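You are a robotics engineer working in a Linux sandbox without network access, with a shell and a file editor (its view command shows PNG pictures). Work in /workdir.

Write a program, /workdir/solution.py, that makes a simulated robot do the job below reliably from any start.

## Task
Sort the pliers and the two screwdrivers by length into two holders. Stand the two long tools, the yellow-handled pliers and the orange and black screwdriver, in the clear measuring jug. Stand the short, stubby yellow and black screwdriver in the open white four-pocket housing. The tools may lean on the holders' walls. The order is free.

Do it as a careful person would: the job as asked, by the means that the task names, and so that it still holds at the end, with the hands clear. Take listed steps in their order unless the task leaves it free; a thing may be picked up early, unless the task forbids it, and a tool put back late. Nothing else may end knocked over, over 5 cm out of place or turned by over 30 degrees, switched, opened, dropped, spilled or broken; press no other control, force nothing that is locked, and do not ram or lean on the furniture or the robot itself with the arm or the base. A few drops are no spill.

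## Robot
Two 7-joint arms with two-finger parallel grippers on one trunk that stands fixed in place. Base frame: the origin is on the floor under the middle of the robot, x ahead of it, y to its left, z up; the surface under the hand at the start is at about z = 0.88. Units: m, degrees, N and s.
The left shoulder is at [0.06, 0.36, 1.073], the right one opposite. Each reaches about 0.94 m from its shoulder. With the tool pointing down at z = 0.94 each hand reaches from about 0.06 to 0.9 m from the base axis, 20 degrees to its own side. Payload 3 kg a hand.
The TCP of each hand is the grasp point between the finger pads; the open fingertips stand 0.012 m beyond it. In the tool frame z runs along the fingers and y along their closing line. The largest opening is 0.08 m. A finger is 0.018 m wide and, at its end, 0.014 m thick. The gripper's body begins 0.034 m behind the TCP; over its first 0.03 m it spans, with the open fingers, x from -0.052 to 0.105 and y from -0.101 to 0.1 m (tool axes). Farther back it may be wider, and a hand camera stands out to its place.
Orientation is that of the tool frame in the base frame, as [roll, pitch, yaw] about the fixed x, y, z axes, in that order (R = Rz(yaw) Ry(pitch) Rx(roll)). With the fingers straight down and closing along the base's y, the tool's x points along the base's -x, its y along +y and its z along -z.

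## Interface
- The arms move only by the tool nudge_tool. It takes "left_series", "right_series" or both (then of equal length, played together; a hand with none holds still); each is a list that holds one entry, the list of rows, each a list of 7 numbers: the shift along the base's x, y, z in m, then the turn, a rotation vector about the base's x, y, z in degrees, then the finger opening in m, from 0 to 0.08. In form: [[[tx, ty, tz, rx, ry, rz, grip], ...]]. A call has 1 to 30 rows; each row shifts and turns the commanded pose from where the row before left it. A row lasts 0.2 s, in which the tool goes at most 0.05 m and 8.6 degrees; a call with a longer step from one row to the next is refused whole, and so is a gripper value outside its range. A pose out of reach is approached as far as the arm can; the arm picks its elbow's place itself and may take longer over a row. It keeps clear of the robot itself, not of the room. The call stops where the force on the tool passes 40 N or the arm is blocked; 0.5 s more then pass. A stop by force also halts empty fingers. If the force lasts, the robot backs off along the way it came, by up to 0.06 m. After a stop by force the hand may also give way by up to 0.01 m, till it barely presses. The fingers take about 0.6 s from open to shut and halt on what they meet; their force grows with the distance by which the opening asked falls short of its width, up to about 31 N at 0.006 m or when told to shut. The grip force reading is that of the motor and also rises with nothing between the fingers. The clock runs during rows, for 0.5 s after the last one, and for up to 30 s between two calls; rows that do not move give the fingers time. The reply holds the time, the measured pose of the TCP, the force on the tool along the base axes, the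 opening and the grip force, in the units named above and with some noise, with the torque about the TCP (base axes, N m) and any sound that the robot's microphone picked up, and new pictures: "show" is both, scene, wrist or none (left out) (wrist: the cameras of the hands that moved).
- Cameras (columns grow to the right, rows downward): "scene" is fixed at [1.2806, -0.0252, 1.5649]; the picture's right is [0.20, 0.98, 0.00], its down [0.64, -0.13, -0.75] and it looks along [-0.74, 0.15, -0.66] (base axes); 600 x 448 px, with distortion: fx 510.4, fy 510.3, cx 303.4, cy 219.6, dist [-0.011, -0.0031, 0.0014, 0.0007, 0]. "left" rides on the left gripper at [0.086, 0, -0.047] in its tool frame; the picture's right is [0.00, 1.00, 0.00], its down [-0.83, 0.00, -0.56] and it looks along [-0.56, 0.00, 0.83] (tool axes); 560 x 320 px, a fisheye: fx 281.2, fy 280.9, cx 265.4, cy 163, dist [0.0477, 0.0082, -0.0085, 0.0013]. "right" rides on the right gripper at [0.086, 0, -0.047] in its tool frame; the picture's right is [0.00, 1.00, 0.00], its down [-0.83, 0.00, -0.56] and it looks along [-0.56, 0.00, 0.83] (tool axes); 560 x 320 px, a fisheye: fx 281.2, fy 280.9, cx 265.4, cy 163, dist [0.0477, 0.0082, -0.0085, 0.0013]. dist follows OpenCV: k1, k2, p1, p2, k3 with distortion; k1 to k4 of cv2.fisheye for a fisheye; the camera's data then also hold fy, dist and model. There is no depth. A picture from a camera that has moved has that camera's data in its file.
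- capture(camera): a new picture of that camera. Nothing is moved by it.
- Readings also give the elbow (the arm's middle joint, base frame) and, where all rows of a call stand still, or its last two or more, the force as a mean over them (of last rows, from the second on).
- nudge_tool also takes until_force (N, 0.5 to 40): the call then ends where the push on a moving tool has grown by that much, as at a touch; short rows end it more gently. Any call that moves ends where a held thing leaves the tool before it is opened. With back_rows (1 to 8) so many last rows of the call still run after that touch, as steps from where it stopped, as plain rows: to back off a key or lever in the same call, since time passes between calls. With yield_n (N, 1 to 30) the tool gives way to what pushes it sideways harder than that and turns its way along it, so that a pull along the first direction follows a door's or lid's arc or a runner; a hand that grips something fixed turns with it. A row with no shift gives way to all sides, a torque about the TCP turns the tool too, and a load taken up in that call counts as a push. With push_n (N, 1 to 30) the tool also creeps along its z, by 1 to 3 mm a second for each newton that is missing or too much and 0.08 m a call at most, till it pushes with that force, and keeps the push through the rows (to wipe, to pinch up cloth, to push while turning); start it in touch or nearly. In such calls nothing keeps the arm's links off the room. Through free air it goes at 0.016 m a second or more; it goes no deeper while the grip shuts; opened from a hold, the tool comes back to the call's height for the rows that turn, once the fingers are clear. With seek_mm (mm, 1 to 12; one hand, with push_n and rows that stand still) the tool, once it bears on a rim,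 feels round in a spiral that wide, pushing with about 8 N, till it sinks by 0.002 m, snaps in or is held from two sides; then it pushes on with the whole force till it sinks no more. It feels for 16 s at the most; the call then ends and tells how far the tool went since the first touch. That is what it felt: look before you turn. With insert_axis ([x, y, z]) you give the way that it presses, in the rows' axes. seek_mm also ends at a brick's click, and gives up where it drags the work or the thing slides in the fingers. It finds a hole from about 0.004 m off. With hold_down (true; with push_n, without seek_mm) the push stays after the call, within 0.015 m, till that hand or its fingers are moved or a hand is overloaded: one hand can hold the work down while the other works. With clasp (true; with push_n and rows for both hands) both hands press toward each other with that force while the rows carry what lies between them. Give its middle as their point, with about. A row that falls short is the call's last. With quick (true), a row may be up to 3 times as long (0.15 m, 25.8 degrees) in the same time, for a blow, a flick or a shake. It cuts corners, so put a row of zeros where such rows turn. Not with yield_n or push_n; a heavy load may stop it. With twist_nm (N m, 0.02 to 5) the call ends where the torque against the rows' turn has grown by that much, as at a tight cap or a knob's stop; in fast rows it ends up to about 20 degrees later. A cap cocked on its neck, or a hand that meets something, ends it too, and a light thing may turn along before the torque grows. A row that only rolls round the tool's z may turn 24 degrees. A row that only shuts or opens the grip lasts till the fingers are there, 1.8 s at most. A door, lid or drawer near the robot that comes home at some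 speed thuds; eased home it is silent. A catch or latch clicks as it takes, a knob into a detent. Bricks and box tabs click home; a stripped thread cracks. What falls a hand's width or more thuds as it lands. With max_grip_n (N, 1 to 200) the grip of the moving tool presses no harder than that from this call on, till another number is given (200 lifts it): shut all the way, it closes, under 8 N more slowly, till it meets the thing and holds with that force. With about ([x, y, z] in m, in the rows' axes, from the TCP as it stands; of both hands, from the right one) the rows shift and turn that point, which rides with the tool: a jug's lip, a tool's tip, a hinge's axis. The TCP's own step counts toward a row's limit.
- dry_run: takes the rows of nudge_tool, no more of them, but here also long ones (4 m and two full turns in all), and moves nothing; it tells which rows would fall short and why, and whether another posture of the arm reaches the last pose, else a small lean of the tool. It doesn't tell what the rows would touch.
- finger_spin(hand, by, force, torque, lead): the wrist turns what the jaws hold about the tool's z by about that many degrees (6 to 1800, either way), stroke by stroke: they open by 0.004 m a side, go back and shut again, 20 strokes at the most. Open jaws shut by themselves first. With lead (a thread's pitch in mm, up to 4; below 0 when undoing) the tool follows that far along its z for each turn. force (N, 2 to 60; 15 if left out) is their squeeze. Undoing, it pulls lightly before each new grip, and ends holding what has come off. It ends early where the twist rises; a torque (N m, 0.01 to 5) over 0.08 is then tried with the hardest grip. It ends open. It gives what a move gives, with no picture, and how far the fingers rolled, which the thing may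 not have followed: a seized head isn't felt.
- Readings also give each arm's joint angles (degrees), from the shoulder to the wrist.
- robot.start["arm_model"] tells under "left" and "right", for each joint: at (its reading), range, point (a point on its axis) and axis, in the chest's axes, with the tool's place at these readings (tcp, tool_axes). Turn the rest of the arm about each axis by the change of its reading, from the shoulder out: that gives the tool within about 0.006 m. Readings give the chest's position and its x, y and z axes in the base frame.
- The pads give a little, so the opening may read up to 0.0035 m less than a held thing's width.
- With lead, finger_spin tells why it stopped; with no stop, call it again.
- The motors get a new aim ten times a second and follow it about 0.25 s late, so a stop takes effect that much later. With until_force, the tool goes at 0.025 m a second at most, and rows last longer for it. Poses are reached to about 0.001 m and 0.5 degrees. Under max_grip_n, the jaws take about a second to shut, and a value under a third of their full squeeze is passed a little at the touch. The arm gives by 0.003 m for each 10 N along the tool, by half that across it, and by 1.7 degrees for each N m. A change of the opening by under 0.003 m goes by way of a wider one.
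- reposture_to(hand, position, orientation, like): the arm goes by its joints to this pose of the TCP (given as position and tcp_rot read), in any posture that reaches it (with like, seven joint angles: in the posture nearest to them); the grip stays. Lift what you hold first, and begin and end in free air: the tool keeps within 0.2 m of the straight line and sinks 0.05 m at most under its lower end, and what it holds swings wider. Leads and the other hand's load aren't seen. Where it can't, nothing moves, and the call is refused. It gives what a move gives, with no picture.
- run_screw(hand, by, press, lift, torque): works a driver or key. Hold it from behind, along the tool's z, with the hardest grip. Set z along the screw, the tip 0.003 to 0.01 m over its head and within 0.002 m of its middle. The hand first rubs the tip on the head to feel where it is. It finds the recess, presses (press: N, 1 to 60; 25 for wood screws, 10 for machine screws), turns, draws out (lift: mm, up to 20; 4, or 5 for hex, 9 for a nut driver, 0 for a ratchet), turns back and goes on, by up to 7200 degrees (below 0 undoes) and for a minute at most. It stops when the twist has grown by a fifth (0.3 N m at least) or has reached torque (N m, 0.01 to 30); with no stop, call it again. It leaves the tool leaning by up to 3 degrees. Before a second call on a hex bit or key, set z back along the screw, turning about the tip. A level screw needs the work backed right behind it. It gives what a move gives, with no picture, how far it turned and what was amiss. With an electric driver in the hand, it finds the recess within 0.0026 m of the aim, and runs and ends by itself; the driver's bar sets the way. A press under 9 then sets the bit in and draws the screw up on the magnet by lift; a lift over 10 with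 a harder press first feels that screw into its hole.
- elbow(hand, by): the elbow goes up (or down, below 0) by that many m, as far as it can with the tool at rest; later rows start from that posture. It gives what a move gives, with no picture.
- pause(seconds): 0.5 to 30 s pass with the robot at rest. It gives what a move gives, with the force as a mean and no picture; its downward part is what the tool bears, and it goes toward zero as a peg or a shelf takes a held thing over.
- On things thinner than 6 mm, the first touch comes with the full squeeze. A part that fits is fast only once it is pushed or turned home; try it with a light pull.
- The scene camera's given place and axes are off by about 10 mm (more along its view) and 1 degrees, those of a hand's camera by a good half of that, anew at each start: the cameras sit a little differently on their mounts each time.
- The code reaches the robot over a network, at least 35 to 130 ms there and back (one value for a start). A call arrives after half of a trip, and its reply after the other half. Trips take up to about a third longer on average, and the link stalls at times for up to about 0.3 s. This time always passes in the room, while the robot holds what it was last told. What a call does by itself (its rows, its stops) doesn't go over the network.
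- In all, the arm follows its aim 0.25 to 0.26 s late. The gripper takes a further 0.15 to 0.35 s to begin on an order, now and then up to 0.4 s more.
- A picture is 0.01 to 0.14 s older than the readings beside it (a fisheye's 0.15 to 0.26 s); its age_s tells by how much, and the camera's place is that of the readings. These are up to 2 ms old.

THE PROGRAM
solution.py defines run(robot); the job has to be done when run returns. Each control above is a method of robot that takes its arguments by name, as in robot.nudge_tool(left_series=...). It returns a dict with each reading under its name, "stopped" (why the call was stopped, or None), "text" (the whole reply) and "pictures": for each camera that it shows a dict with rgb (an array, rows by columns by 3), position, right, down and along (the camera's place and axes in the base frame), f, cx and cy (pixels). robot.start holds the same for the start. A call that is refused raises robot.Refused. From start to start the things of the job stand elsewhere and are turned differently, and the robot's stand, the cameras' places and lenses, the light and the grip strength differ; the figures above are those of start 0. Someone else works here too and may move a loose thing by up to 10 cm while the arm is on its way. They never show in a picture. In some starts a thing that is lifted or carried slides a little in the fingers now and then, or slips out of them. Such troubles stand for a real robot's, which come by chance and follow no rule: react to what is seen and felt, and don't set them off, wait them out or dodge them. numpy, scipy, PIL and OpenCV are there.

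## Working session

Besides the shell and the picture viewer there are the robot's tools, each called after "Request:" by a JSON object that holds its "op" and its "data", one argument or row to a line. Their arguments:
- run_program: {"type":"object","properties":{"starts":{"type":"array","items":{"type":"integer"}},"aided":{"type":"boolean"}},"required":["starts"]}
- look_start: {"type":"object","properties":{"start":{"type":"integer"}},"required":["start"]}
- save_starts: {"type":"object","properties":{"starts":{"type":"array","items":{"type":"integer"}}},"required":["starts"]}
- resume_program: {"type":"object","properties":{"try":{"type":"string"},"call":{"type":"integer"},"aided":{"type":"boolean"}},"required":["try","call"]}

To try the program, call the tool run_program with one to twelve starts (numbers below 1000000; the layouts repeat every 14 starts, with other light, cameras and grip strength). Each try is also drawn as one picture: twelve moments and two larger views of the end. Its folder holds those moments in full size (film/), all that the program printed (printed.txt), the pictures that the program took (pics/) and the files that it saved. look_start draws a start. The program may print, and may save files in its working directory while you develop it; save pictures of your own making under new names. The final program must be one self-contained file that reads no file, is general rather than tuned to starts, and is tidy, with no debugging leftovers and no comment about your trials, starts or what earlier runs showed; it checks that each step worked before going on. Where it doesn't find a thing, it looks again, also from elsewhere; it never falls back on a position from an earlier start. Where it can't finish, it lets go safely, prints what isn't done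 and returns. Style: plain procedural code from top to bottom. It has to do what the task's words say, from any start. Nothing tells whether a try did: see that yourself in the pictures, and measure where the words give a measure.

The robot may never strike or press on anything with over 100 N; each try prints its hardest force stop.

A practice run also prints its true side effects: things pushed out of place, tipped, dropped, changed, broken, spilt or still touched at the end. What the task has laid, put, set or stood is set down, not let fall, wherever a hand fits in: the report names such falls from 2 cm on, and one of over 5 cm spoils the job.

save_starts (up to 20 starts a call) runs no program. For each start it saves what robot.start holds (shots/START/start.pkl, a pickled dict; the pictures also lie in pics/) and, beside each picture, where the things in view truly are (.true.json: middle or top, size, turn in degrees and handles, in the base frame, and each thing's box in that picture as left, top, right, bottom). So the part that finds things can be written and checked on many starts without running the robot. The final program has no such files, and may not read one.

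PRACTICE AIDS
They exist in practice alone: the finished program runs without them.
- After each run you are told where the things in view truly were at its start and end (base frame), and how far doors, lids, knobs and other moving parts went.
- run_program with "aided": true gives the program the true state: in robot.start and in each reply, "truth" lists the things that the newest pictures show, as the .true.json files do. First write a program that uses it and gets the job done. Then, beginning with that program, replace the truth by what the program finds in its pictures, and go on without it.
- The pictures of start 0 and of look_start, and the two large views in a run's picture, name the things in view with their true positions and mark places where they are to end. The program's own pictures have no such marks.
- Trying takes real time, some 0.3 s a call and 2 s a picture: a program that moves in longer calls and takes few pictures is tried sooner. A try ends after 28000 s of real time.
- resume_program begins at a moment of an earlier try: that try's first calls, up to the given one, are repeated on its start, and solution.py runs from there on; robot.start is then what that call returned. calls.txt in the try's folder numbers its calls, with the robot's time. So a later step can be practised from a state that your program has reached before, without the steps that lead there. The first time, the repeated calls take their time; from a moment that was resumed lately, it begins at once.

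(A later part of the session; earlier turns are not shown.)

Request:
{"op": "resume_program", "data": {
  "try": "runs/038_start132",
  "call": 84,
  "aided": true
}}

```text
start 132: the program ran to its end; ended at 162 s after 3 calls; force stops 0; side effects: none; picture: runs/039_start132/film.png
truly, at the start (base frame, m): pliers middle [0.578, -0.327, 0.888], turned 132.0 degrees; jug top [0.79, 0.108, 0.884], turned -42.0 degrees; cross screwdriver middle [0.58, 0.28, 0.895], turned 53.0 degrees; stubby screwdriver middle [0.512, -0.059, 0.896], turned 63.0 degrees; housing top [0.731, -0.113, 0.884], turned 170.0 degrees; measuring jug middle [0.801, 0.098, 0.952], turned -42.0 degrees; knurled terminal nut middle [0.804, 0.25, 0.946], turned -87.0 degrees; module housing middle [0.731, -0.113, 0.905], turned 170.0 degrees; battery module middle [0.8, 0.32, 0.913], turned -87.0 degrees; knurled terminal nut middle [0.865, -0.24, 0.946], turned -94.0 degrees; knurled terminal nut middle [0.796, 0.39, 0.946], turned -87.0 degrees; knurled terminal nut middle [0.855, -0.38, 0.946], turned -94.0 degrees; battery module middle [0.86, -0.31, 0.913], turned -94.0 degrees; reset button middle [1.018, 0.237, 1.044], slid to -0.0 (shut 0.0, open 0.003); probe switch middle [0.97, 0.215, 0.93], turned to 0.0 degrees (shut 0.0, open 90.0); emergency stop button middle [1.04, 0.18, 1.07], slid to 0.0 (shut 0.0, open 0.008)
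truly, at the end (base frame, m): pliers middle [0.578, -0.327, 0.888], turned 132.0 degrees; jug top [0.79, 0.108, 0.884], turned -42.0 degrees; cross screwdriver middle [0.58, 0.28, 0.895], turned 53.0 degrees; stubby screwdriver middle [0.561, -0.127, 0.896], turned 57.0 degrees; housing top [0.731, -0.113, 0.884], turned 170.0 degrees; module housing middle [0.731, -0.113, 0.905], turned 170.0 degrees; knurled terminal nut middle [0.865, -0.24, 0.946], turned -94.0 degrees; battery module middle [0.86, -0.31, 0.913], turned -94.0 degrees; measuring jug middle [0.801, 0.098, 0.952], turned -42.0 degrees; knurled terminal nut middle [0.855, -0.38, 0.946], turned -94.0 degrees
truly, parts that move: reset button slides from 0 (shut) to 3 (open) mm: -0 at the start, -0 to -0 on the way, -0 at the end; probe switch turns from 0 (shut) to 90 (open) degrees: 0 at the start, 0 to 0 on the way, 0 at the end; emergency stop button slides from 0 (shut) to 8 (open) mm: 0 at the start, 0 to 0 on the way, 0 at the end; test button slides from 0 (shut) to 3 (open) mm: -0 at the start, -0 to -0 on the way, -0 at the end; test range dial turns from 0 (shut) to 90 (open) degrees: 0 at the start, 0 to 0 on the way, 0 at the end; tester power switch turns from 0 (shut) to 90 (open) degrees: 90 at the start, 90 to 90 on the way, 90 at the end
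[ 0.5484 -0.1484  0.9872] [ 0.5461 -0.1488  0.8946] [4.1, 3.5, 19.6, 127.7, -2.2, 49.1, -31.2] [0.1564, -0.3283, 1.3863]
[([0.561, -0.127, 0.896], 57.0)]
time_s: 162.0
right_position: [0.5458, -0.1491, 0.8923]
right_tcp_rot: [180.0, 0.2, -126.2]
right_ft_force: [-0.1, 0.8, 0.5]
right_moment: [0.02, 0.0, -0.03]
right_grip_width: 0.0585
right_finger_force: 0.0
right_joint angles: [5.2, 13.4, 17.9, 131.5, -6.9, 35.7, -25.5]
right_elbow: [0.2085, -0.3196, 1.3588]
right joints allow a turn about the tool's z of: [150.0, -220.0]
stopped in row 11 (right hand): the force on the tool changed by as much as was asked; the commanded pose now lies on the row's line, as far along as the tool got
[([0.561, -0.127, 0.896], 57.0)]
```

```bash
cd /workdir && ls && wc -l src/*.py && cat build.sh && cat src/00_head.py src/10_camera.py
```

```text
build.sh
dev
pics
runs
shots
solution.py
src
start0
   63 src/00_head.py
  179 src/10_camera.py
  339 src/20_find.py
  157 src/30_motion.py
  391 src/40_plan.py
  335 src/50_job.py
 1464 total
#!/bin/bash
# dev: with logger; otherwise the clean program (trace lines stripped)
cd /workdir
if [ "$1" = dev ]; then cat src/*.py dev/shim.py > solution.py; else cat src/*.py | grep -v '^ *trace(' > solution.py; fi
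python3 -c "import ast;ast.parse(open('solution.py').read())" && wc -l solution.py
"""Stand the pliers and the long screwdriver in the jug, and the stubby screwdriver in the housing."""
from collections import Counter
from functools import cache
from itertools import product

import cv2
import numpy as np
from scipy import ndimage
from scipy.optimize import least_squares
from scipy.spatial import KDTree
from scipy.spatial.distance import cdist
from scipy.spatial.transform import Rotation

X, Y, Z = np.eye(3)
TABLE = 0.88
FLOOR = TABLE + 0.004  # inside both holders
RIMS = {"housing": TABLE + 0.05, "jug": TABLE + 0.145}
DULLED = {"housing": 0, "jug": 0.25}  # by how much less a tool matches the pictures when it stands in each
CARRY = TABLE + 0.035  # tools are carried above this, and higher where things stand
HIGH = TABLE + 0.16  # above both holders
OVERHEAD = TABLE + 0.24  # above all that stands on the bench
CORNER_LEAN = 11.0  # degrees by which a tool is leant toward a corner of the housing
RELEASE = {"housing": 0.03, "jug": 0.012}  # by how much the fingers open to let go in each
BENCH = (0.34, 1.08, -0.62, 0.66)  # searched area: x from, x to, y from, y to
SIDES = {"left": 1, "right": -1}
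DOWNWARD = np.diag([1.0, -1.0, -1.0])
RANDOM = np.random.default_rng(0)

# Where the left hand takes its pictures of the bench, mirrored for the right: x, y, z, turn from rest, pitch.
VIEWPOINTS = [(0.56, 0.1, 1.2, 0, 0), (0.68, 0.02, 1.18, 50, 5), (0.76, 0.2, 1.18, 0, -5),
              (0.68, 0.22, 1.18, -85, 15), (0.64, 0.38, 1.2, 80, 25), (0.45, 0.42, 1.22, 0, 0)]

# A tool's frame has its origin at the butt, x toward the tip and z up as it lies; grips, the hinge, the painted and
# dark bands and the foot (the end that it is stood on) are distances from the butt. On the bench its butt is at the height lying and its axis slopes down
# to the tip. typical is its usual match with a picture; the outline lists (distance, offset to both sides, radius).
TOOLS = {
    "stubby screwdriver": dict(
        holder="housing", paint="yellow", length=0.095, width=0.036, lying=0.0175, slope=7, hinge=0, typical=0.55,
        foot=0, end_grips=[0.074], middle_grips=[0.024, 0.014, 0.033, 0.046],
        painted=[(0, 0.01), (0.042, 0.054)], dark=[(0.01, 0.042), (0.08, 0.095)],
        outline=[(0, 0, 0.006), (0.003, 0, 0.012), (0.01, 0, 0.0175), (0.03, 0, 0.017), (0.042, 0, 0.0135),
                 (0.053, 0, 0.0135), (0.055, 0, 0.003), (0.095, 0, 0.003)]),
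    "pliers": dict(
        holder="jug", paint="yellow", length=0.173, width=0.055, lying=0.008, slope=0, hinge=0.138, typical=0.9,
        foot=0.173, end_grips=[0.022, 0.017], middle_grips=[0.075, 0.09, 0.058, 0.04, 0.02],
        painted=[(0, 0.102)], dark=[],
        outline=[(0, 0.0205, 0.0055), (0.045, 0.0205, 0.0065), (0.06, 0.019, 0.0068), (0.08, 0.0165, 0.007),
                 (0.101, 0.0148, 0.0075), (0.104, 0.013, 0.004), (0.12, 0.006, 0.006), (0.158, 0.006, 0.006),
                 (0.173, 0.003, 0.004)]),
    "long screwdriver": dict(
        holder="jug", paint="orange", length=0.204, width=0.034, lying=0.0165, slope=3.3, hinge=0, typical=0.7,
        foot=0.204, end_grips=[0.028], middle_grips=[0.05, 0.04, 0.064, 0.09, 0.018],
        painted=[(0, 0.016), (0.078, 0.104)], dark=[(0.016, 0.078), (0.189, 0.204)],
        outline=[(0, 0, 0.006), (0.004, 0, 0.012), (0.014, 0, 0.0165), (0.058, 0, 0.016), (0.078, 0, 0.0125),
                 (0.102, 0, 0.0125), (0.105, 0, 0.003), (0.204, 0, 0.003)]),
}

STATE = {}  # the latest readings
ORDERED = {"left": 0.08, "right": 0.08}  # the opening that each hand was last told
HELD = {}  # for a hand that holds a tool: its name and its pose in the hand
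WORLD = {"felt": np.zeros((0, 4))}  # each tool's pose, each holder's (x, y, yaw), the bench, things seen or felt on it
FAILED = Counter()  # how often a tool, hand and grip have come to nothing
MOUNT = {name: np.zeros(6) for name in ("scene", "left", "right")}  # shift and turn of each camera from its given place


# ---------------------------------------------------------------- geometry and pictures

def turn(axis, degrees):
    return Rotation.from_rotvec(np.radians(degrees) * np.asarray(axis, float)).as_matrix()


def unit(vectors):
    return vectors / (np.linalg.norm(vectors, axis=-1, keepdims=True) + 1e-12)


def compass(degrees):
    return np.stack([np.cos(np.radians(degrees)), np.sin(np.radians(degrees)), np.zeros_like(degrees)], axis=-1)


def bearing(vectors):
    return np.degrees(np.arctan2(vectors[..., 1], vectors[..., 0]))


def wrap(degrees):
    return (degrees + 180) % 360 - 180


def ramp(values, zero, one):
    return np.clip((values - zero) / (one - zero), 0, 1)


def around(point, reach):
    return point[0] - reach, point[0] + reach, point[1] - reach, point[1] + reach


def compose(pose, local):
    """A pose (place, axes) given within another one, in the outer frame."""
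    return pose[0] + pose[1] @ local[0], pose[1] @ local[1]


def inverse(pose):
    return -pose[1].T @ pose[0], pose[1].T


def shifted(pose, shift):
    return pose[0] + shift, pose[1]


def pick(poses, which):
    """One or some of a batch of poses."""
    return poses[0][which], poses[1][which]


def cheapest(costs, count):
    """Indices of the lowest finite costs, in order."""
    return np.argsort(costs)[:min(count, np.isfinite(costs).sum())]


def apart(pose, other):
    """Distance and angle between two poses."""
    return np.linalg.norm(pose[0] - other[0]), np.degrees(Rotation.from_matrix(pose[1] @ other[1].T).magnitude())


def hand_parts(opening):
    """The hand in its tool frame as rounded boxes (middle, half sizes, radius); the first two are the pads."""
    pads = [(0, side * (opening / 2 + 0.007), -0.002, 0.009, 0.007, 0.014, 0) for side in (1, -1)]
    knuckles = [(0, side * (opening / 2 + 0.016), -0.029, 0.0105, 0.012, 0.012, 0) for side in (1, -1)]
    body = [(0, 0, -0.05, 0.018, 0.097, 0.012, 0.004), (0, 0, -0.076, 0.021, 0.091, 0.016, 0.01),
            (-0.041, 0, -0.07, 0.011, 0.016, 0.023, 0), (0, 0, -0.18, 0, 0, 0.07, 0.048)]
    camera = [(0.0925, 0, -0.07, 0, 0.008, 0, 0.021), (0.055, 0, -0.09, 0.03, 0.015, 0.01, 0)]
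    return np.array(pads + knuckles + body + camera)


def camera_pose(view):
    """Place and axes (rows: right, down, along) of a picture's camera, with its mount corrected."""
    axes = np.array([view["right"], view["down"], view["along"]])
    mount = MOUNT[view["camera"]]
    return view["position"] + mount[:3] @ axes, Rotation.from_rotvec(mount[3:]).as_matrix() @ axes


def project(view, points):
    """Columns and rows of points in a picture; points beside or behind the camera fall far outside."""
    place, axes = camera_pose(view)
    x, y, z = np.moveaxis(((points - place) @ axes.T).astype(np.float32), -1, 0)
    k = view["dist"].astype(np.float32)
    if view["model"] == "fisheye":
        radius = np.hypot(x, y) + 1e-9
        angle = np.minimum(np.arctan2(radius, z), 1.4)
        a2 = angle * angle
        scale = angle * (1 + a2 * (k[0] + a2 * (k[1] + a2 * (k[2] + a2 * k[3])))) / radius
        u, v = x * scale, y * scale
    else:
        depth = np.maximum(z, 0.6 * np.hypot(x, y) + 1e-9)
        x, y = x / depth, y / depth
        r2 = x * x + y * y
        scale = 1 + r2 * (k[0] + r2 * (k[1] + r2 * k[4]))
        u = x * scale + 2 * k[2] * x * y + k[3] * (r2 + 2 * x * x)
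        v = y * scale + k[2] * (r2 + 2 * y * y) + 2 * k[3] * x * y
    return u * np.float32(view["f"]) + np.float32(view["cx"]), v * np.float32(view["fy"]) + np.float32(view["cy"])


def sample(image, pixels):
    return cv2.remap(image, *pixels, cv2.INTER_LINEAR)


def level_grid(area, height, step):
    """Points of a level plane; rows run along x and columns along y."""
    x, y = np.meshgrid(np.arange(area[0], area[1], step), np.arange(area[2], area[3], step), indexing="ij")
    return np.dstack([x, y, np.full_like(x, height)])


def hide(view, points):
    """Mask the part of a picture that lies within the outline of some points."""
    if (unit(points - view["position"]) @ view["along"]).min() > 0.3:
        cv2.fillConvexPoly(view["clear"], cv2.convexHull(np.column_stack(project(view, points)).astype(np.int32)), 0)


def make_view(picture, camera, hands):
    """Prepare a picture: take out the colour cast, map its colours and mask the hands, each (pose, opening)."""
    view = dict(picture, camera=camera)
    view["position"], view["dist"] = np.array(picture["position"]), np.array(picture["dist"])
    rgb = picture["rgb"].astype(np.float32) + 4
    cast = np.median((rgb / rgb.mean(axis=2, keepdims=True)).reshape(-1, 3), axis=0).astype(np.float32)
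    rgb /= cast
    view["light"] = np.log(rgb.mean(axis=2))
    red, green, blue = np.moveaxis(rgb, 2, 0)
    view["yellow"] = ramp(1 - blue / green, 0.15, 0.42) * ramp(red / green, 0.9, 1.02) * ramp(red / green, 1.5, 1.35)
    view["orange"] = ramp(1 - green / red, 0.12, 0.33) * ramp(blue / green, 0.98, 0.86)
    view["dark"] = ramp(np.median(view["light"]) - view["light"], 0.05, 0.7) * ramp(blue / red, 0.5, 0.75)
    view["clear"] = np.zeros(rgb.shape[:2], np.float32)
    view["clear"][2:-2, 2:-2] = 1
    signs = np.array(list(product((-1, 1), repeat=3)))
    for (place, axes), opening in hands:
        for part in hand_parts(opening):
            hide(view, place + (part[:3] + signs * (part[3:6] + part[6] + 0.002)) @ axes.T)
    return view


def calibrate(views):
    """Correct the cameras' mounts so that the sight lines to features seen in several pictures meet."""
    step = 0.0013
    grid = level_grid((BENCH[0], BENCH[1] + 0.15, *BENCH[2:]), TABLE + 0.03, step)
    sift, features = cv2.SIFT_create(contrastThreshold=0.02), []
    for view in views:
        pixels = project(view, grid)
        image = np.clip((sample(view["light"], pixels) - np.median(view["light"])) * 90 + 140, 0, 255).astype(np.uint8)
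        mask = cv2.erode((sample(view["clear"], pixels) > 0.9).astype(np.uint8), np.ones((9, 9)))
        found = {point.pt: cv2.KeyPoint(*point.pt, point.size, 0, point.response, point.octave)
                 for point in sift.detect(image, mask) if point.size < 12}
        found, looks = sift.compute(image, list(found.values()))
        if len(found) > 10:
            spots = grid[0, 0] + step * np.array([(point.pt[1], point.pt[0], 0) for point in found])
            place, axes = camera_pose(view)
            features.append((view, spots, unit((spots - place) @ axes.T), unit(looks)))
    pairs = []
    for index, (view_a, spots_a, rays_a, looks_a) in enumerate(features):
        for view_b, spots_b, rays_b, looks_b in features[:index]:
            if np.linalg.norm(view_a["position"] - view_b["position"]) < 0.05:
                continue
            likeness = looks_a @ looks_b.T - (np.linalg.norm(spots_a[:, None] - spots_b, axis=2) > 0.07)
            partner = likeness.argmax(axis=1)
            second, first = np.sort(likeness, axis=1)[:, -2:].T
            good = (likeness.argmax(axis=0)[partner] == np.arange(len(partner))) & (first > 0.88)
            good &= 1 - first < 0.6 * (1 - second)
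            if good.sum() > 3:
                pairs.append((view_a, rays_a[good], view_b, rays_b[partner[good]]))

    def misses(mounts):
        MOUNT.update(zip(MOUNT, mounts.reshape(-1, 6)))
        result = [mounts / np.tile([0.01, 0.01, 0.01, 0.02, 0.02, 0.02], 3) * 0.2]
        for view_a, rays_a, view_b, rays_b in pairs:
            (place_a, axes_a), (place_b, axes_b) = camera_pose(view_a), camera_pose(view_b)
            a, b, base = rays_a @ axes_a, rays_b @ axes_b, place_b - place_a
            normal_a, normal_b = np.cross(base, a), np.cross(base, b)
            spread = np.sqrt((normal_a ** 2 + normal_b ** 2).sum(axis=1))
            result.append(view_a["f"] * (normal_a * b).sum(axis=1) / spread)
        return np.concatenate(result)

    mounts = np.concatenate(list(MOUNT.values()))
    for tolerance in (4.0, 1.2, 0.4):
        mounts = least_squares(misses, mounts, loss="cauchy", f_scale=tolerance, x_scale=0.01, max_nfev=12).x
    return int((np.abs(misses(mounts)[18:]) < 0.6).sum())
```

```bash
cd /workdir && cat src/20_find.py
```

```text
# ---------------------------------------------------------------- finding things

def optimise(score, spread, rounds=12, count=100):
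    """Offsets, drawn at first with the given spread about zero, that make a batched score largest."""
    centre, spread = np.zeros(len(spread)), np.array(spread, float)
    shape, best = np.diag(spread), (-np.inf, centre)
    for _ in range(rounds):
        trials = centre + RANDOM.normal(size=(count, len(shape))) @ shape
        trials[0], trials[1] = centre, best[1]
        scores = score(trials)
        elite = trials[np.argsort(-scores)[:count // 8]]
        best = float(scores.max()), elite[0]
        centre = elite.mean(axis=0)
        shape = np.vstack([(elite - centre) / np.sqrt(len(elite)), 0.45 * shape])
    return best


def template_peaks(layers, step, angles, count):
    """Best (x, y, yaw) of a flat template. A layer is (field, points, weights); complex ones hold doubled directions."""
    best, best_yaw = -np.inf, 0
    for yaw in angles:
        total = 0
        for field, points, weights in layers:
            cells = np.rint(points[:, :2] @ turn(Z, yaw)[:2, :2].T / step).astype(int)
            half = np.abs(cells).max()
            kernel = np.zeros((2 * half + 1,) * 2, complex)
            directed = np.iscomplexobj(field)
            np.add.at(kernel, tuple((cells + half).T), weights * (np.exp(2j * np.radians(yaw)) if directed else 1))
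            for part in (np.real, np.imag) if directed else (np.real,):
                total = total + cv2.filter2D(part(field).astype(np.float32), -1, part(kernel).astype(np.float32),
                                             borderType=cv2.BORDER_CONSTANT)
        best_yaw, best = np.where(total > best, yaw, best_yaw), np.maximum(total, best)
    peaks = np.argwhere(best == ndimage.maximum_filter(best, int(0.04 / step)))
    peaks = peaks[np.argsort(-best[tuple(peaks.T)])[:count]]
    return [(BENCH[0] + row * step, BENCH[2] + column * step, float(best_yaw[row, column])) for row, column in peaks]


def tool_stations(tool, step):
    """Cross-sections along a tool in its own frame: centres, radii, and how the centres move as its hinge opens."""
    along, offset, radius = np.array(tool["outline"]).T
    s = np.arange(step / 2, tool["length"], step)
    sides = (1, -1) if tool["hinge"] else (1,)
    centres = np.vstack([np.column_stack([s, side * np.interp(s, along, offset), 0 * s]) for side in sides])
    levers = np.sign(centres[:, 1:2]) * np.abs(tool["hinge"] - centres[:, :1]) * Y * np.radians(1)
    return centres, np.tile(np.interp(s, along, radius), len(sides)), levers


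@cache
def tool_probes(name):
    """Points on and just beside a tool: centres, levers, steps across and toward the eye, weights of paint and dark."""
    tool = TOOLS[name]
    centres, radii, levers = tool_stations(tool, 0.002 if tool["dark"] else 0.004)
    painted, dark = (np.any([(centres[:, 0] > a) & (centres[:, 0] < b) for a, b in bands + [(0, 0)]], axis=0)
                     for bands in (tool["painted"], tool["dark"]))
    bordering = np.convolve(painted, np.ones(5), "same") > 0
    probes = []
    for centre, radius, lever, is_painted, is_dark, borders in zip(centres, radii, levers, painted, dark, bordering):
        if not (borders or is_dark):
            continue
        for share in (-0.72, 0, 0.72):
            probes.append([*centre, *lever, share * radius, np.sqrt(1 - share ** 2) * radius,
                           1 if is_painted else -0.6 * borders, is_dark])
        for side in (-1, 1):
            probes.append([*centre, *lever, side * (radius + 0.003), 0, -0.75 * is_painted, -0.75 * is_dark])
        if centre[0] == centres[0, 0]:
            probes += [[*(centre - X * back), *lever, across, 0, -0.6, 0]
                       for back in (0.003, 0.005) for across in (-0.003, 0, 0.003)]
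    centres, levers, steps, weights = np.split(np.array(probes), (3, 6, 8), axis=1)
    return centres, levers, steps, weights / np.maximum(np.maximum(weights, 0).sum(axis=0), 1)


def band_match(view, tool, butts, axes, band):
    """How well a picture shows a painted band of a screwdriver as one blob, and how much of that is seen."""
    start, end = np.array(tool["painted"])[band].T[..., None]
    middles, radii = butts + (start + end) / 2 * axes, np.interp(end - 0.002, *np.array(tool["outline"]).T[::2])
    sight = unit(middles - camera_pose(view)[0])
    across, facing = unit(np.cross(sight, axes)), np.abs((sight * axes).sum(axis=1, keepdims=True))
    heights = radii * facing + (end - start) / 2 * np.sqrt(1 - facing ** 2)
    ring = compass(np.arange(0, 360, 30))[:, :2]
    steps, weights = np.vstack([0.4 * ring, 0.78 * ring, 1.3 * ring]), np.repeat((1 / 36, 1 / 18, -1 / 14), len(ring))
    pixels = project(view, middles[:, None] + steps @ np.stack([radii * across, heights * np.cross(sight, across)], axis=1))
    clear = sample(view["clear"], pixels)
    return np.array([(sample(view[tool["paint"]], pixels) * clear) @ weights, clear @ np.maximum(weights, 0)])


def tip_match(view, tips, axes):
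    """How much darker than its surroundings a picture is where a screwdriver's black tip would be, from 0 to 1."""
    across = unit(np.cross(tips - camera_pose(view)[0], axes))
    steps = np.array([(along, side) for side in (0, -0.005, 0.005) for along in (-0.012, -0.008, -0.004)] + [(0.004, 0)])
    pixels = project(view, tips[:, None] + steps @ np.stack([axes, across], axis=1))
    light = sample(view["light"], pixels)
    inside, left, right = light[:, :9].reshape(-1, 3, 3).mean(axis=2).T
    contrast = (2 * np.minimum(left, right) + light[:, 9]) / 3 - inside
    return np.tanh(np.maximum(contrast, 0) / 0.8) * sample(view["clear"], pixels).min(axis=1)


def tool_match(views, name, butts, frames, spreads, least_seen=0.6):
    """How well each pose of a tool explains the pictures: about 1 where it is, about 0 elsewhere.

    Seen from behind, a screwdriver shows only the band at its butt; stood on its butt, only the one at its collar.
    """
    tool = TOOLS[name]
    centres, levers, steps, weights = tool_probes(name)
    centres = butts[:, None] + (centres + spreads[:, None, None] * levers) @ frames.transpose(0, 2, 1)
    axes, total = frames[:, :, 0], 0
    upended = axes[:, 2] > 0.6
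    for view in views:
        sight = unit(butts - camera_pose(view)[0])
        across = unit(np.cross(sight, axes))
        pixels = project(view, centres + steps @ np.stack([across, np.cross(across, axes)], axis=1))
        clear = sample(view["clear"], pixels)
        result = np.array([(sample(view[tool["paint"]], pixels) * clear) @ weights[:, 0] / tool["typical"],
                           clear @ np.maximum(weights[:, 0], 0)])
        if tool["dark"]:
            shading = 0.7 + 0.5 * np.clip((sample(view["dark"], pixels) * clear) @ weights[:, 1], 0, 0.7)
            shading *= 0.9 + 0.4 * tip_match(view, butts + tool["length"] * axes, axes)
            result[0] *= shading
            end_on = np.maximum(ramp((sight * axes).sum(axis=1), 0.7, 0.9), upended)
            if end_on.any():
                blob = band_match(view, tool, butts, axes, upended.astype(int))
                blob[0] *= np.where(upended, 1.4 * shading, 1)
                result += end_on * (blob - result)
        total = total + result
    return total[0] / np.maximum(total[1], least_seen)


def best_views(views, point, count):
    """The views that show a point nearest, leaving out those that do not show it."""
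    showing = [view for view in views if sample(view["clear"], project(view, point[None, None]))[0, 0] > 0.5]
    return sorted(showing, key=lambda view: np.linalg.norm(view["position"] - point) / view["f"])[:count] or views[:1]


def fit_tool(views, name, pose, pivot, basis, shifts, turns, opening=0, rounds=12, least_seen=0.6):
    """Refine a tool's pose by shifts along and turns about a basis' axes through a pivot, and by opening its hinge."""
    def moved(offsets):
        turned = Rotation.from_rotvec(offsets[:, 3:6] @ basis.T, degrees=True).as_matrix()
        spreads = np.clip(spread_of(pose) + offsets[:, 6], 0, 16)
        return pivot + offsets[:, :3] @ basis.T + turned @ (pose[0] - pivot), turned @ pose[1], spreads

    sizes = [*shifts, *turns, opening if TOOLS[name]["hinge"] else 0]
    score, offset = optimise(lambda offsets: tool_match(views, name, *moved(offsets), least_seen), sizes, rounds)
    return score, tuple(part[0] for part in moved(offset[None]))


def spread_of(pose):
    """By how many degrees each handle of a hinged tool stands open; a pose without that entry is shut."""
    return pose[2] if len(pose) > 2 else 0.0


def spreads_of(name):
    return (0, 4, 8, 12) if TOOLS[name]["hinge"] else (0,)


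def level_pose(name):
    """A tool lying on the bench with its butt over the origin. A spot is a shift and turn, in the plane, of this pose."""
    return (TABLE + TOOLS[name]["lying"]) * Z, turn(Y, TOOLS[name]["slope"])


def middle_of(name, pose):
    return pose[0] + TOOLS[name]["length"] / 2 * pose[1][:, 0]


def foot_of(name, pose):
    """Where the end is that a tool is stood on, and the direction from there along the tool."""
    foot, axis = TOOLS[name]["foot"], pose[1][..., 0]
    return pose[0] + foot * axis, -axis if foot else axis


def standing_poses(foot, places, turns):
    """Poses of a tool that stands on this end at these places, turned from upright by these rotations."""
    frames = turns.as_matrix() @ turn(Y, 90 if foot else -90)
    return places - foot * frames[:, :, 0], frames


def fit_lying_tool(views, name, pose, shift, swing, raised, **options):
    """Refine a lying tool's pose in the plane; its height and slant as well if it is raised off the bench."""
    pivot, basis = pose[0] + TOOLS[name]["middle_grips"][0] * pose[1][:, 0], turn(Z, bearing(pose[1][:, 0]))
    shifts, turns = shift * np.array([1, 1, 2.5 * raised]), swing * np.array([1.5 * raised, 2.5 * raised, 1])
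    return fit_tool(views, name, pose, pivot, basis, shifts, turns, 1, **options)


def find_lying_tool(views, name, raised=0.0):
    """Score and pose of a tool that lies on the bench, or on something about so much higher."""
    tool, step = TOOLS[name], 0.003
    grid, paint, seen = level_grid(BENCH, TABLE + tool["lying"] + raised + 0.003, step), 0, 0
    for view in views:
        pixels = project(view, grid)
        clear = sample(view["clear"], pixels)
        paint, seen = paint + sample(view[tool["paint"]], pixels) * clear, seen + clear
    centres, levers, steps, weights = tool_probes(name)
    middle, fits = tool["painted"][-1][1] / 2, []
    for spread in spreads_of(name):
        layer = paint / np.maximum(seen, 1), centres + spread * levers + steps[:, :1] * Y - middle * X, weights[:, 0]
        for (x, y, yaw), flip in product(template_peaks([layer], step, range(0, 360, 10), 2 if spread else 3), (0, 180)):
            spot = np.array([x, y, raised]) - middle * compass(yaw + flip), turn(Z, yaw + flip)
            near, pose = best_views(views, np.array([x, y, TABLE + raised]), 5), (*compose(spot, level_pose(name)), spread)
            fits.append((*fit_lying_tool(near, name, pose, 0.004, 6, raised > 0, rounds=4 if raised else 3), near))
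    _, pose, near = max(fits, key=lambda fit: fit[0])
    return fit_lying_tool(near, name, pose, 0.003, 3, raised > 0)


def find_standing_tool(views, name, holder):
    """Score and pose of a tool that has its foot or its tip on the floor of a holder."""
    (x, y, yaw), count, fits = WORLD[holder], 5000, []
    room, most = ((0.095, 0.032, 0), 55) if holder == "housing" else ((0.025, 0.025, 0), 30)
    places = (RANDOM.uniform(-1, 1, (count, 3)) * room) @ turn(Z, yaw).T + (x, y, FLOOR)
    turns = Rotation.from_euler("ZYZ", RANDOM.uniform(0, (360, most, 360), (count, 3)), degrees=True)
    near = best_views(views, np.array([x, y, RIMS[holder]]), 6)

    def refined(pose, foot, rounds):
        pivot, level = pose[0] + foot * pose[1][:, 0], np.column_stack([X, Y, pose[1][:, 0]])
        return *fit_tool(near, name, pose, pivot, level, (0.005, 0.005, 0), (2.5, 2.5, 12), 2, rounds), foot

    for foot in {TOOLS[name]["foot"], TOOLS[name]["length"]}:
        poses = *standing_poses(foot, places, turns), RANDOM.choice(spreads_of(name), count)
        fits += [refined([part[index] for part in poses], foot, 5) for index in np.argsort(-tool_match(near, name, *poses))[:6]]
    score, pose, _ = refined(*max(fits, key=lambda fit: fit[0])[1:], 12)
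    return score + DULLED[holder], pose


def is_standing(name):
    """Whether a tool, as last seen, stands in its holder."""
    holder = TOOLS[name]["holder"]
    if name not in WORLD or holder not in WORLD:
        return False
    x, y, yaw = WORLD[holder]
    middle = (middle_of(name, WORLD[name]) - (x, y, 0)) @ turn(Z, yaw)
    inside = (np.abs(middle[:2]) < (0.1, 0.037)).all() if holder == "housing" else np.hypot(*middle[:2]) < 0.052
    return bool(inside and abs(WORLD[name][1][2, 0]) > np.cos(np.radians(45)))


def edge_field(views, area, height, step, kind):
    """Mean over the views of the edges in a level plane, as complex directions.

    "line": any edge, by its doubled angle; "ridge": bright lines, likewise; "step": edges with their sign.
    """
    grid, total, seen = level_grid(area, height, step), 0, 0
    for view in views:
        pixels = project(view, grid)
        clear = cv2.erode(np.floor(sample(view["clear"], pixels) + 0.01), np.ones((3, 3) if kind == "step" else (7, 7)))
        light = cv2.GaussianBlur(sample(view["light"], pixels), (0, 0), max(0.0012 / step, 0.6))
        gx, gy = np.gradient(light * np.float32(0.002 / step))
        if kind == "ridge":
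            (gxx, gxy), gyy = np.gradient(gx), np.gradient(gy, axis=1)
            field, floor = (gyy - gxx - 2j * gxy) * np.float32(0.002 / step), 0.03
        elif kind == "line":
            field, floor = (gx + 1j * gy) ** 2, 0.012 ** 2
        else:
            field, floor = gx + 1j * gy, 0.02
        total, seen = total + clear * field / (np.abs(field) + floor), seen + clear
    return total / (seen + (3 if kind == "step" else 1))


def holder_outlines(name):
    """A holder's level edges in its own frame: (height, kind of edge, points, directions across the edge)."""
    def straight(start, end):
        points = np.linspace(start, end, int(np.linalg.norm(np.subtract(end, start)) / 0.003))
        return np.column_stack([points, np.full(len(points), bearing(np.subtract(end, start)) + 90)])

    def ring(radius):
        angle = np.linspace(-np.pi, np.pi, 90, endpoint=False)
        points = radius(angle) * np.exp(1j * angle)
        across = np.angle(np.roll(points, -1) - np.roll(points, 1), deg=True) + 90
        return np.column_stack([points.real, points.imag, across])

    if name == "housing":
        a, b = 0.0985, 0.0355
        rim = [straight((-a, s * b), (a, s * b)) for s in (1, -1)] + [straight((s * a, -b), (s * a, b)) for s in (1, -1)]
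        dividers = [straight((x, -0.025), (x, 0.025)) for x in (-0.0485, 0, 0.0485)]
        return [(TABLE + 0.049, "ridge", np.vstack(rim)), (TABLE + 0.03, "ridge", np.vstack(dividers))]
    rim = ring(lambda angle: 0.0585 + 0.0115 * ramp(np.abs(angle), 2.3, np.pi) ** 2)
    handle = [straight((0.064, side), (0.09, side)) for side in (0.009, -0.009)]
    base = [ring(lambda angle, r=r: r)[::2] for r in (0.038, 0.041, 0.046)]
    return [(TABLE + 0.144, "line", np.vstack([rim, *handle])), (TABLE + 0.003, "line", np.vstack(base))]


def fit_holder(views, name, guess, reach=0.004):
    """Score and (x, y, yaw) of a holder close to a guess."""
    area, step, layers = around(guess, 0.13), 0.001, []
    for height, kind, edges in holder_outlines(name):
        field = edge_field(views, area, height, step, kind)
        layers.append((cv2.GaussianBlur(np.dstack([field.real, field.imag]).astype(np.float32), (0, 0), 1.0), edges))

    def score(offsets):
        x, y, yaw = (offsets + guess).T[:, :, None]
        parts = []
        for field, edges in layers:
            points = (edges[:, 0] + 1j * edges[:, 1]) * np.exp(1j * np.radians(yaw)) + (x - area[0]) + 1j * (y - area[2])
            found = sample(field, (np.float32(points.imag / step), np.float32(points.real / step)))
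            doubled = 2 * np.radians(edges[:, 2] + yaw)
            parts.append((found[..., 0] * np.cos(doubled) + found[..., 1] * np.sin(doubled)).mean(axis=1))
        return np.mean(parts, axis=0)

    value, offset = optimise(score, (reach, reach, 4 if name == "housing" else 0), 8)
    if name == "jug":
        turns = offset + np.arange(0, 360, 5)[:, None] * Z
        guess = guess + turns[score(turns).argmax()]
        value, offset = optimise(score, (0.001, 0.001, 4), 6)
    return value, guess + offset


def find_holder(views, name):
    """Score and (x, y, yaw) of the housing or the jug; the jug's yaw points to its handle."""
    step, layers = 0.0025, []
    for height, kind, edges in holder_outlines(name):
        field = edge_field(views, BENCH, height, step, kind)
        layers.append((ndimage.gaussian_filter(field, 0.6), edges, np.exp(2j * np.radians(edges[:, 2])) / len(edges)))
    angles = range(0, 180, 4) if name == "housing" else range(0, 360, 45)
    guesses = template_peaks(layers, step, angles, 8)
    if name in WORLD:
        guesses = [WORLD[name], *sorted(guesses, key=lambda guess: np.linalg.norm((guess - WORLD[name])[:2]) > 0.15)]
    fits = [fit_holder(best_views(views, np.array([x, y, TABLE + 0.03]), 8), name, np.array([x, y, yaw]))
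            for x, y, yaw in guesses[:4]]
    near = [name in WORLD and np.linalg.norm((found - WORLD[name])[:2]) < 0.15 for _, found in fits]
    return fits[np.argmax([fit[0] for fit in fits] + 0.1 * np.array(near))]


def find_clutter(views):
    """Points on the upper edges of whatever stands on the bench: where the edges of many pictures coincide."""
    step, heights = 0.003, np.arange(TABLE - 0.006, TABLE + 0.23, 0.005)
    agreement = np.array([cv2.GaussianBlur(np.abs(edge_field(views, BENCH, height, step, "step")), (0, 0), 0.8)
                          for height in heights])
    cells = np.argwhere((agreement > 0.38) & (agreement == ndimage.maximum_filter1d(agreement, 7, axis=0)))
    values = agreement[tuple(cells.T)]
    points = np.column_stack([BENCH[0] + cells[:, 1] * step, BENCH[2] + cells[:, 2] * step, heights[cells[:, 0]]])
    wins = seen = 0
    for view in views:
        best = np.zeros_like(view["clear"])
        pixels = tuple(np.clip(np.rint(part).astype(int), 0, size - 1) for part, size in zip(project(view, points)[::-1], best.shape))
        np.maximum.at(best, pixels, values)
        wins = wins + view["clear"][pixels] * (values > cv2.dilate(best, np.ones((3, 3)))[pixels] - 0.04)
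        seen = seen + view["clear"][pixels]
    sure = (wins >= 3) & (wins > seen / 2) & (points[:, 2] > TABLE + 0.02)
    solid = np.zeros(agreement.shape, bool)
    solid[tuple(cells[sure].T)] = True
    labels = ndimage.label(ndimage.maximum_filter(solid, (1, 2, 2)), np.ones((3, 3, 3)))[0][tuple(cells[sure].T)]
    return points[sure][np.bincount(labels)[labels] >= 120]
```

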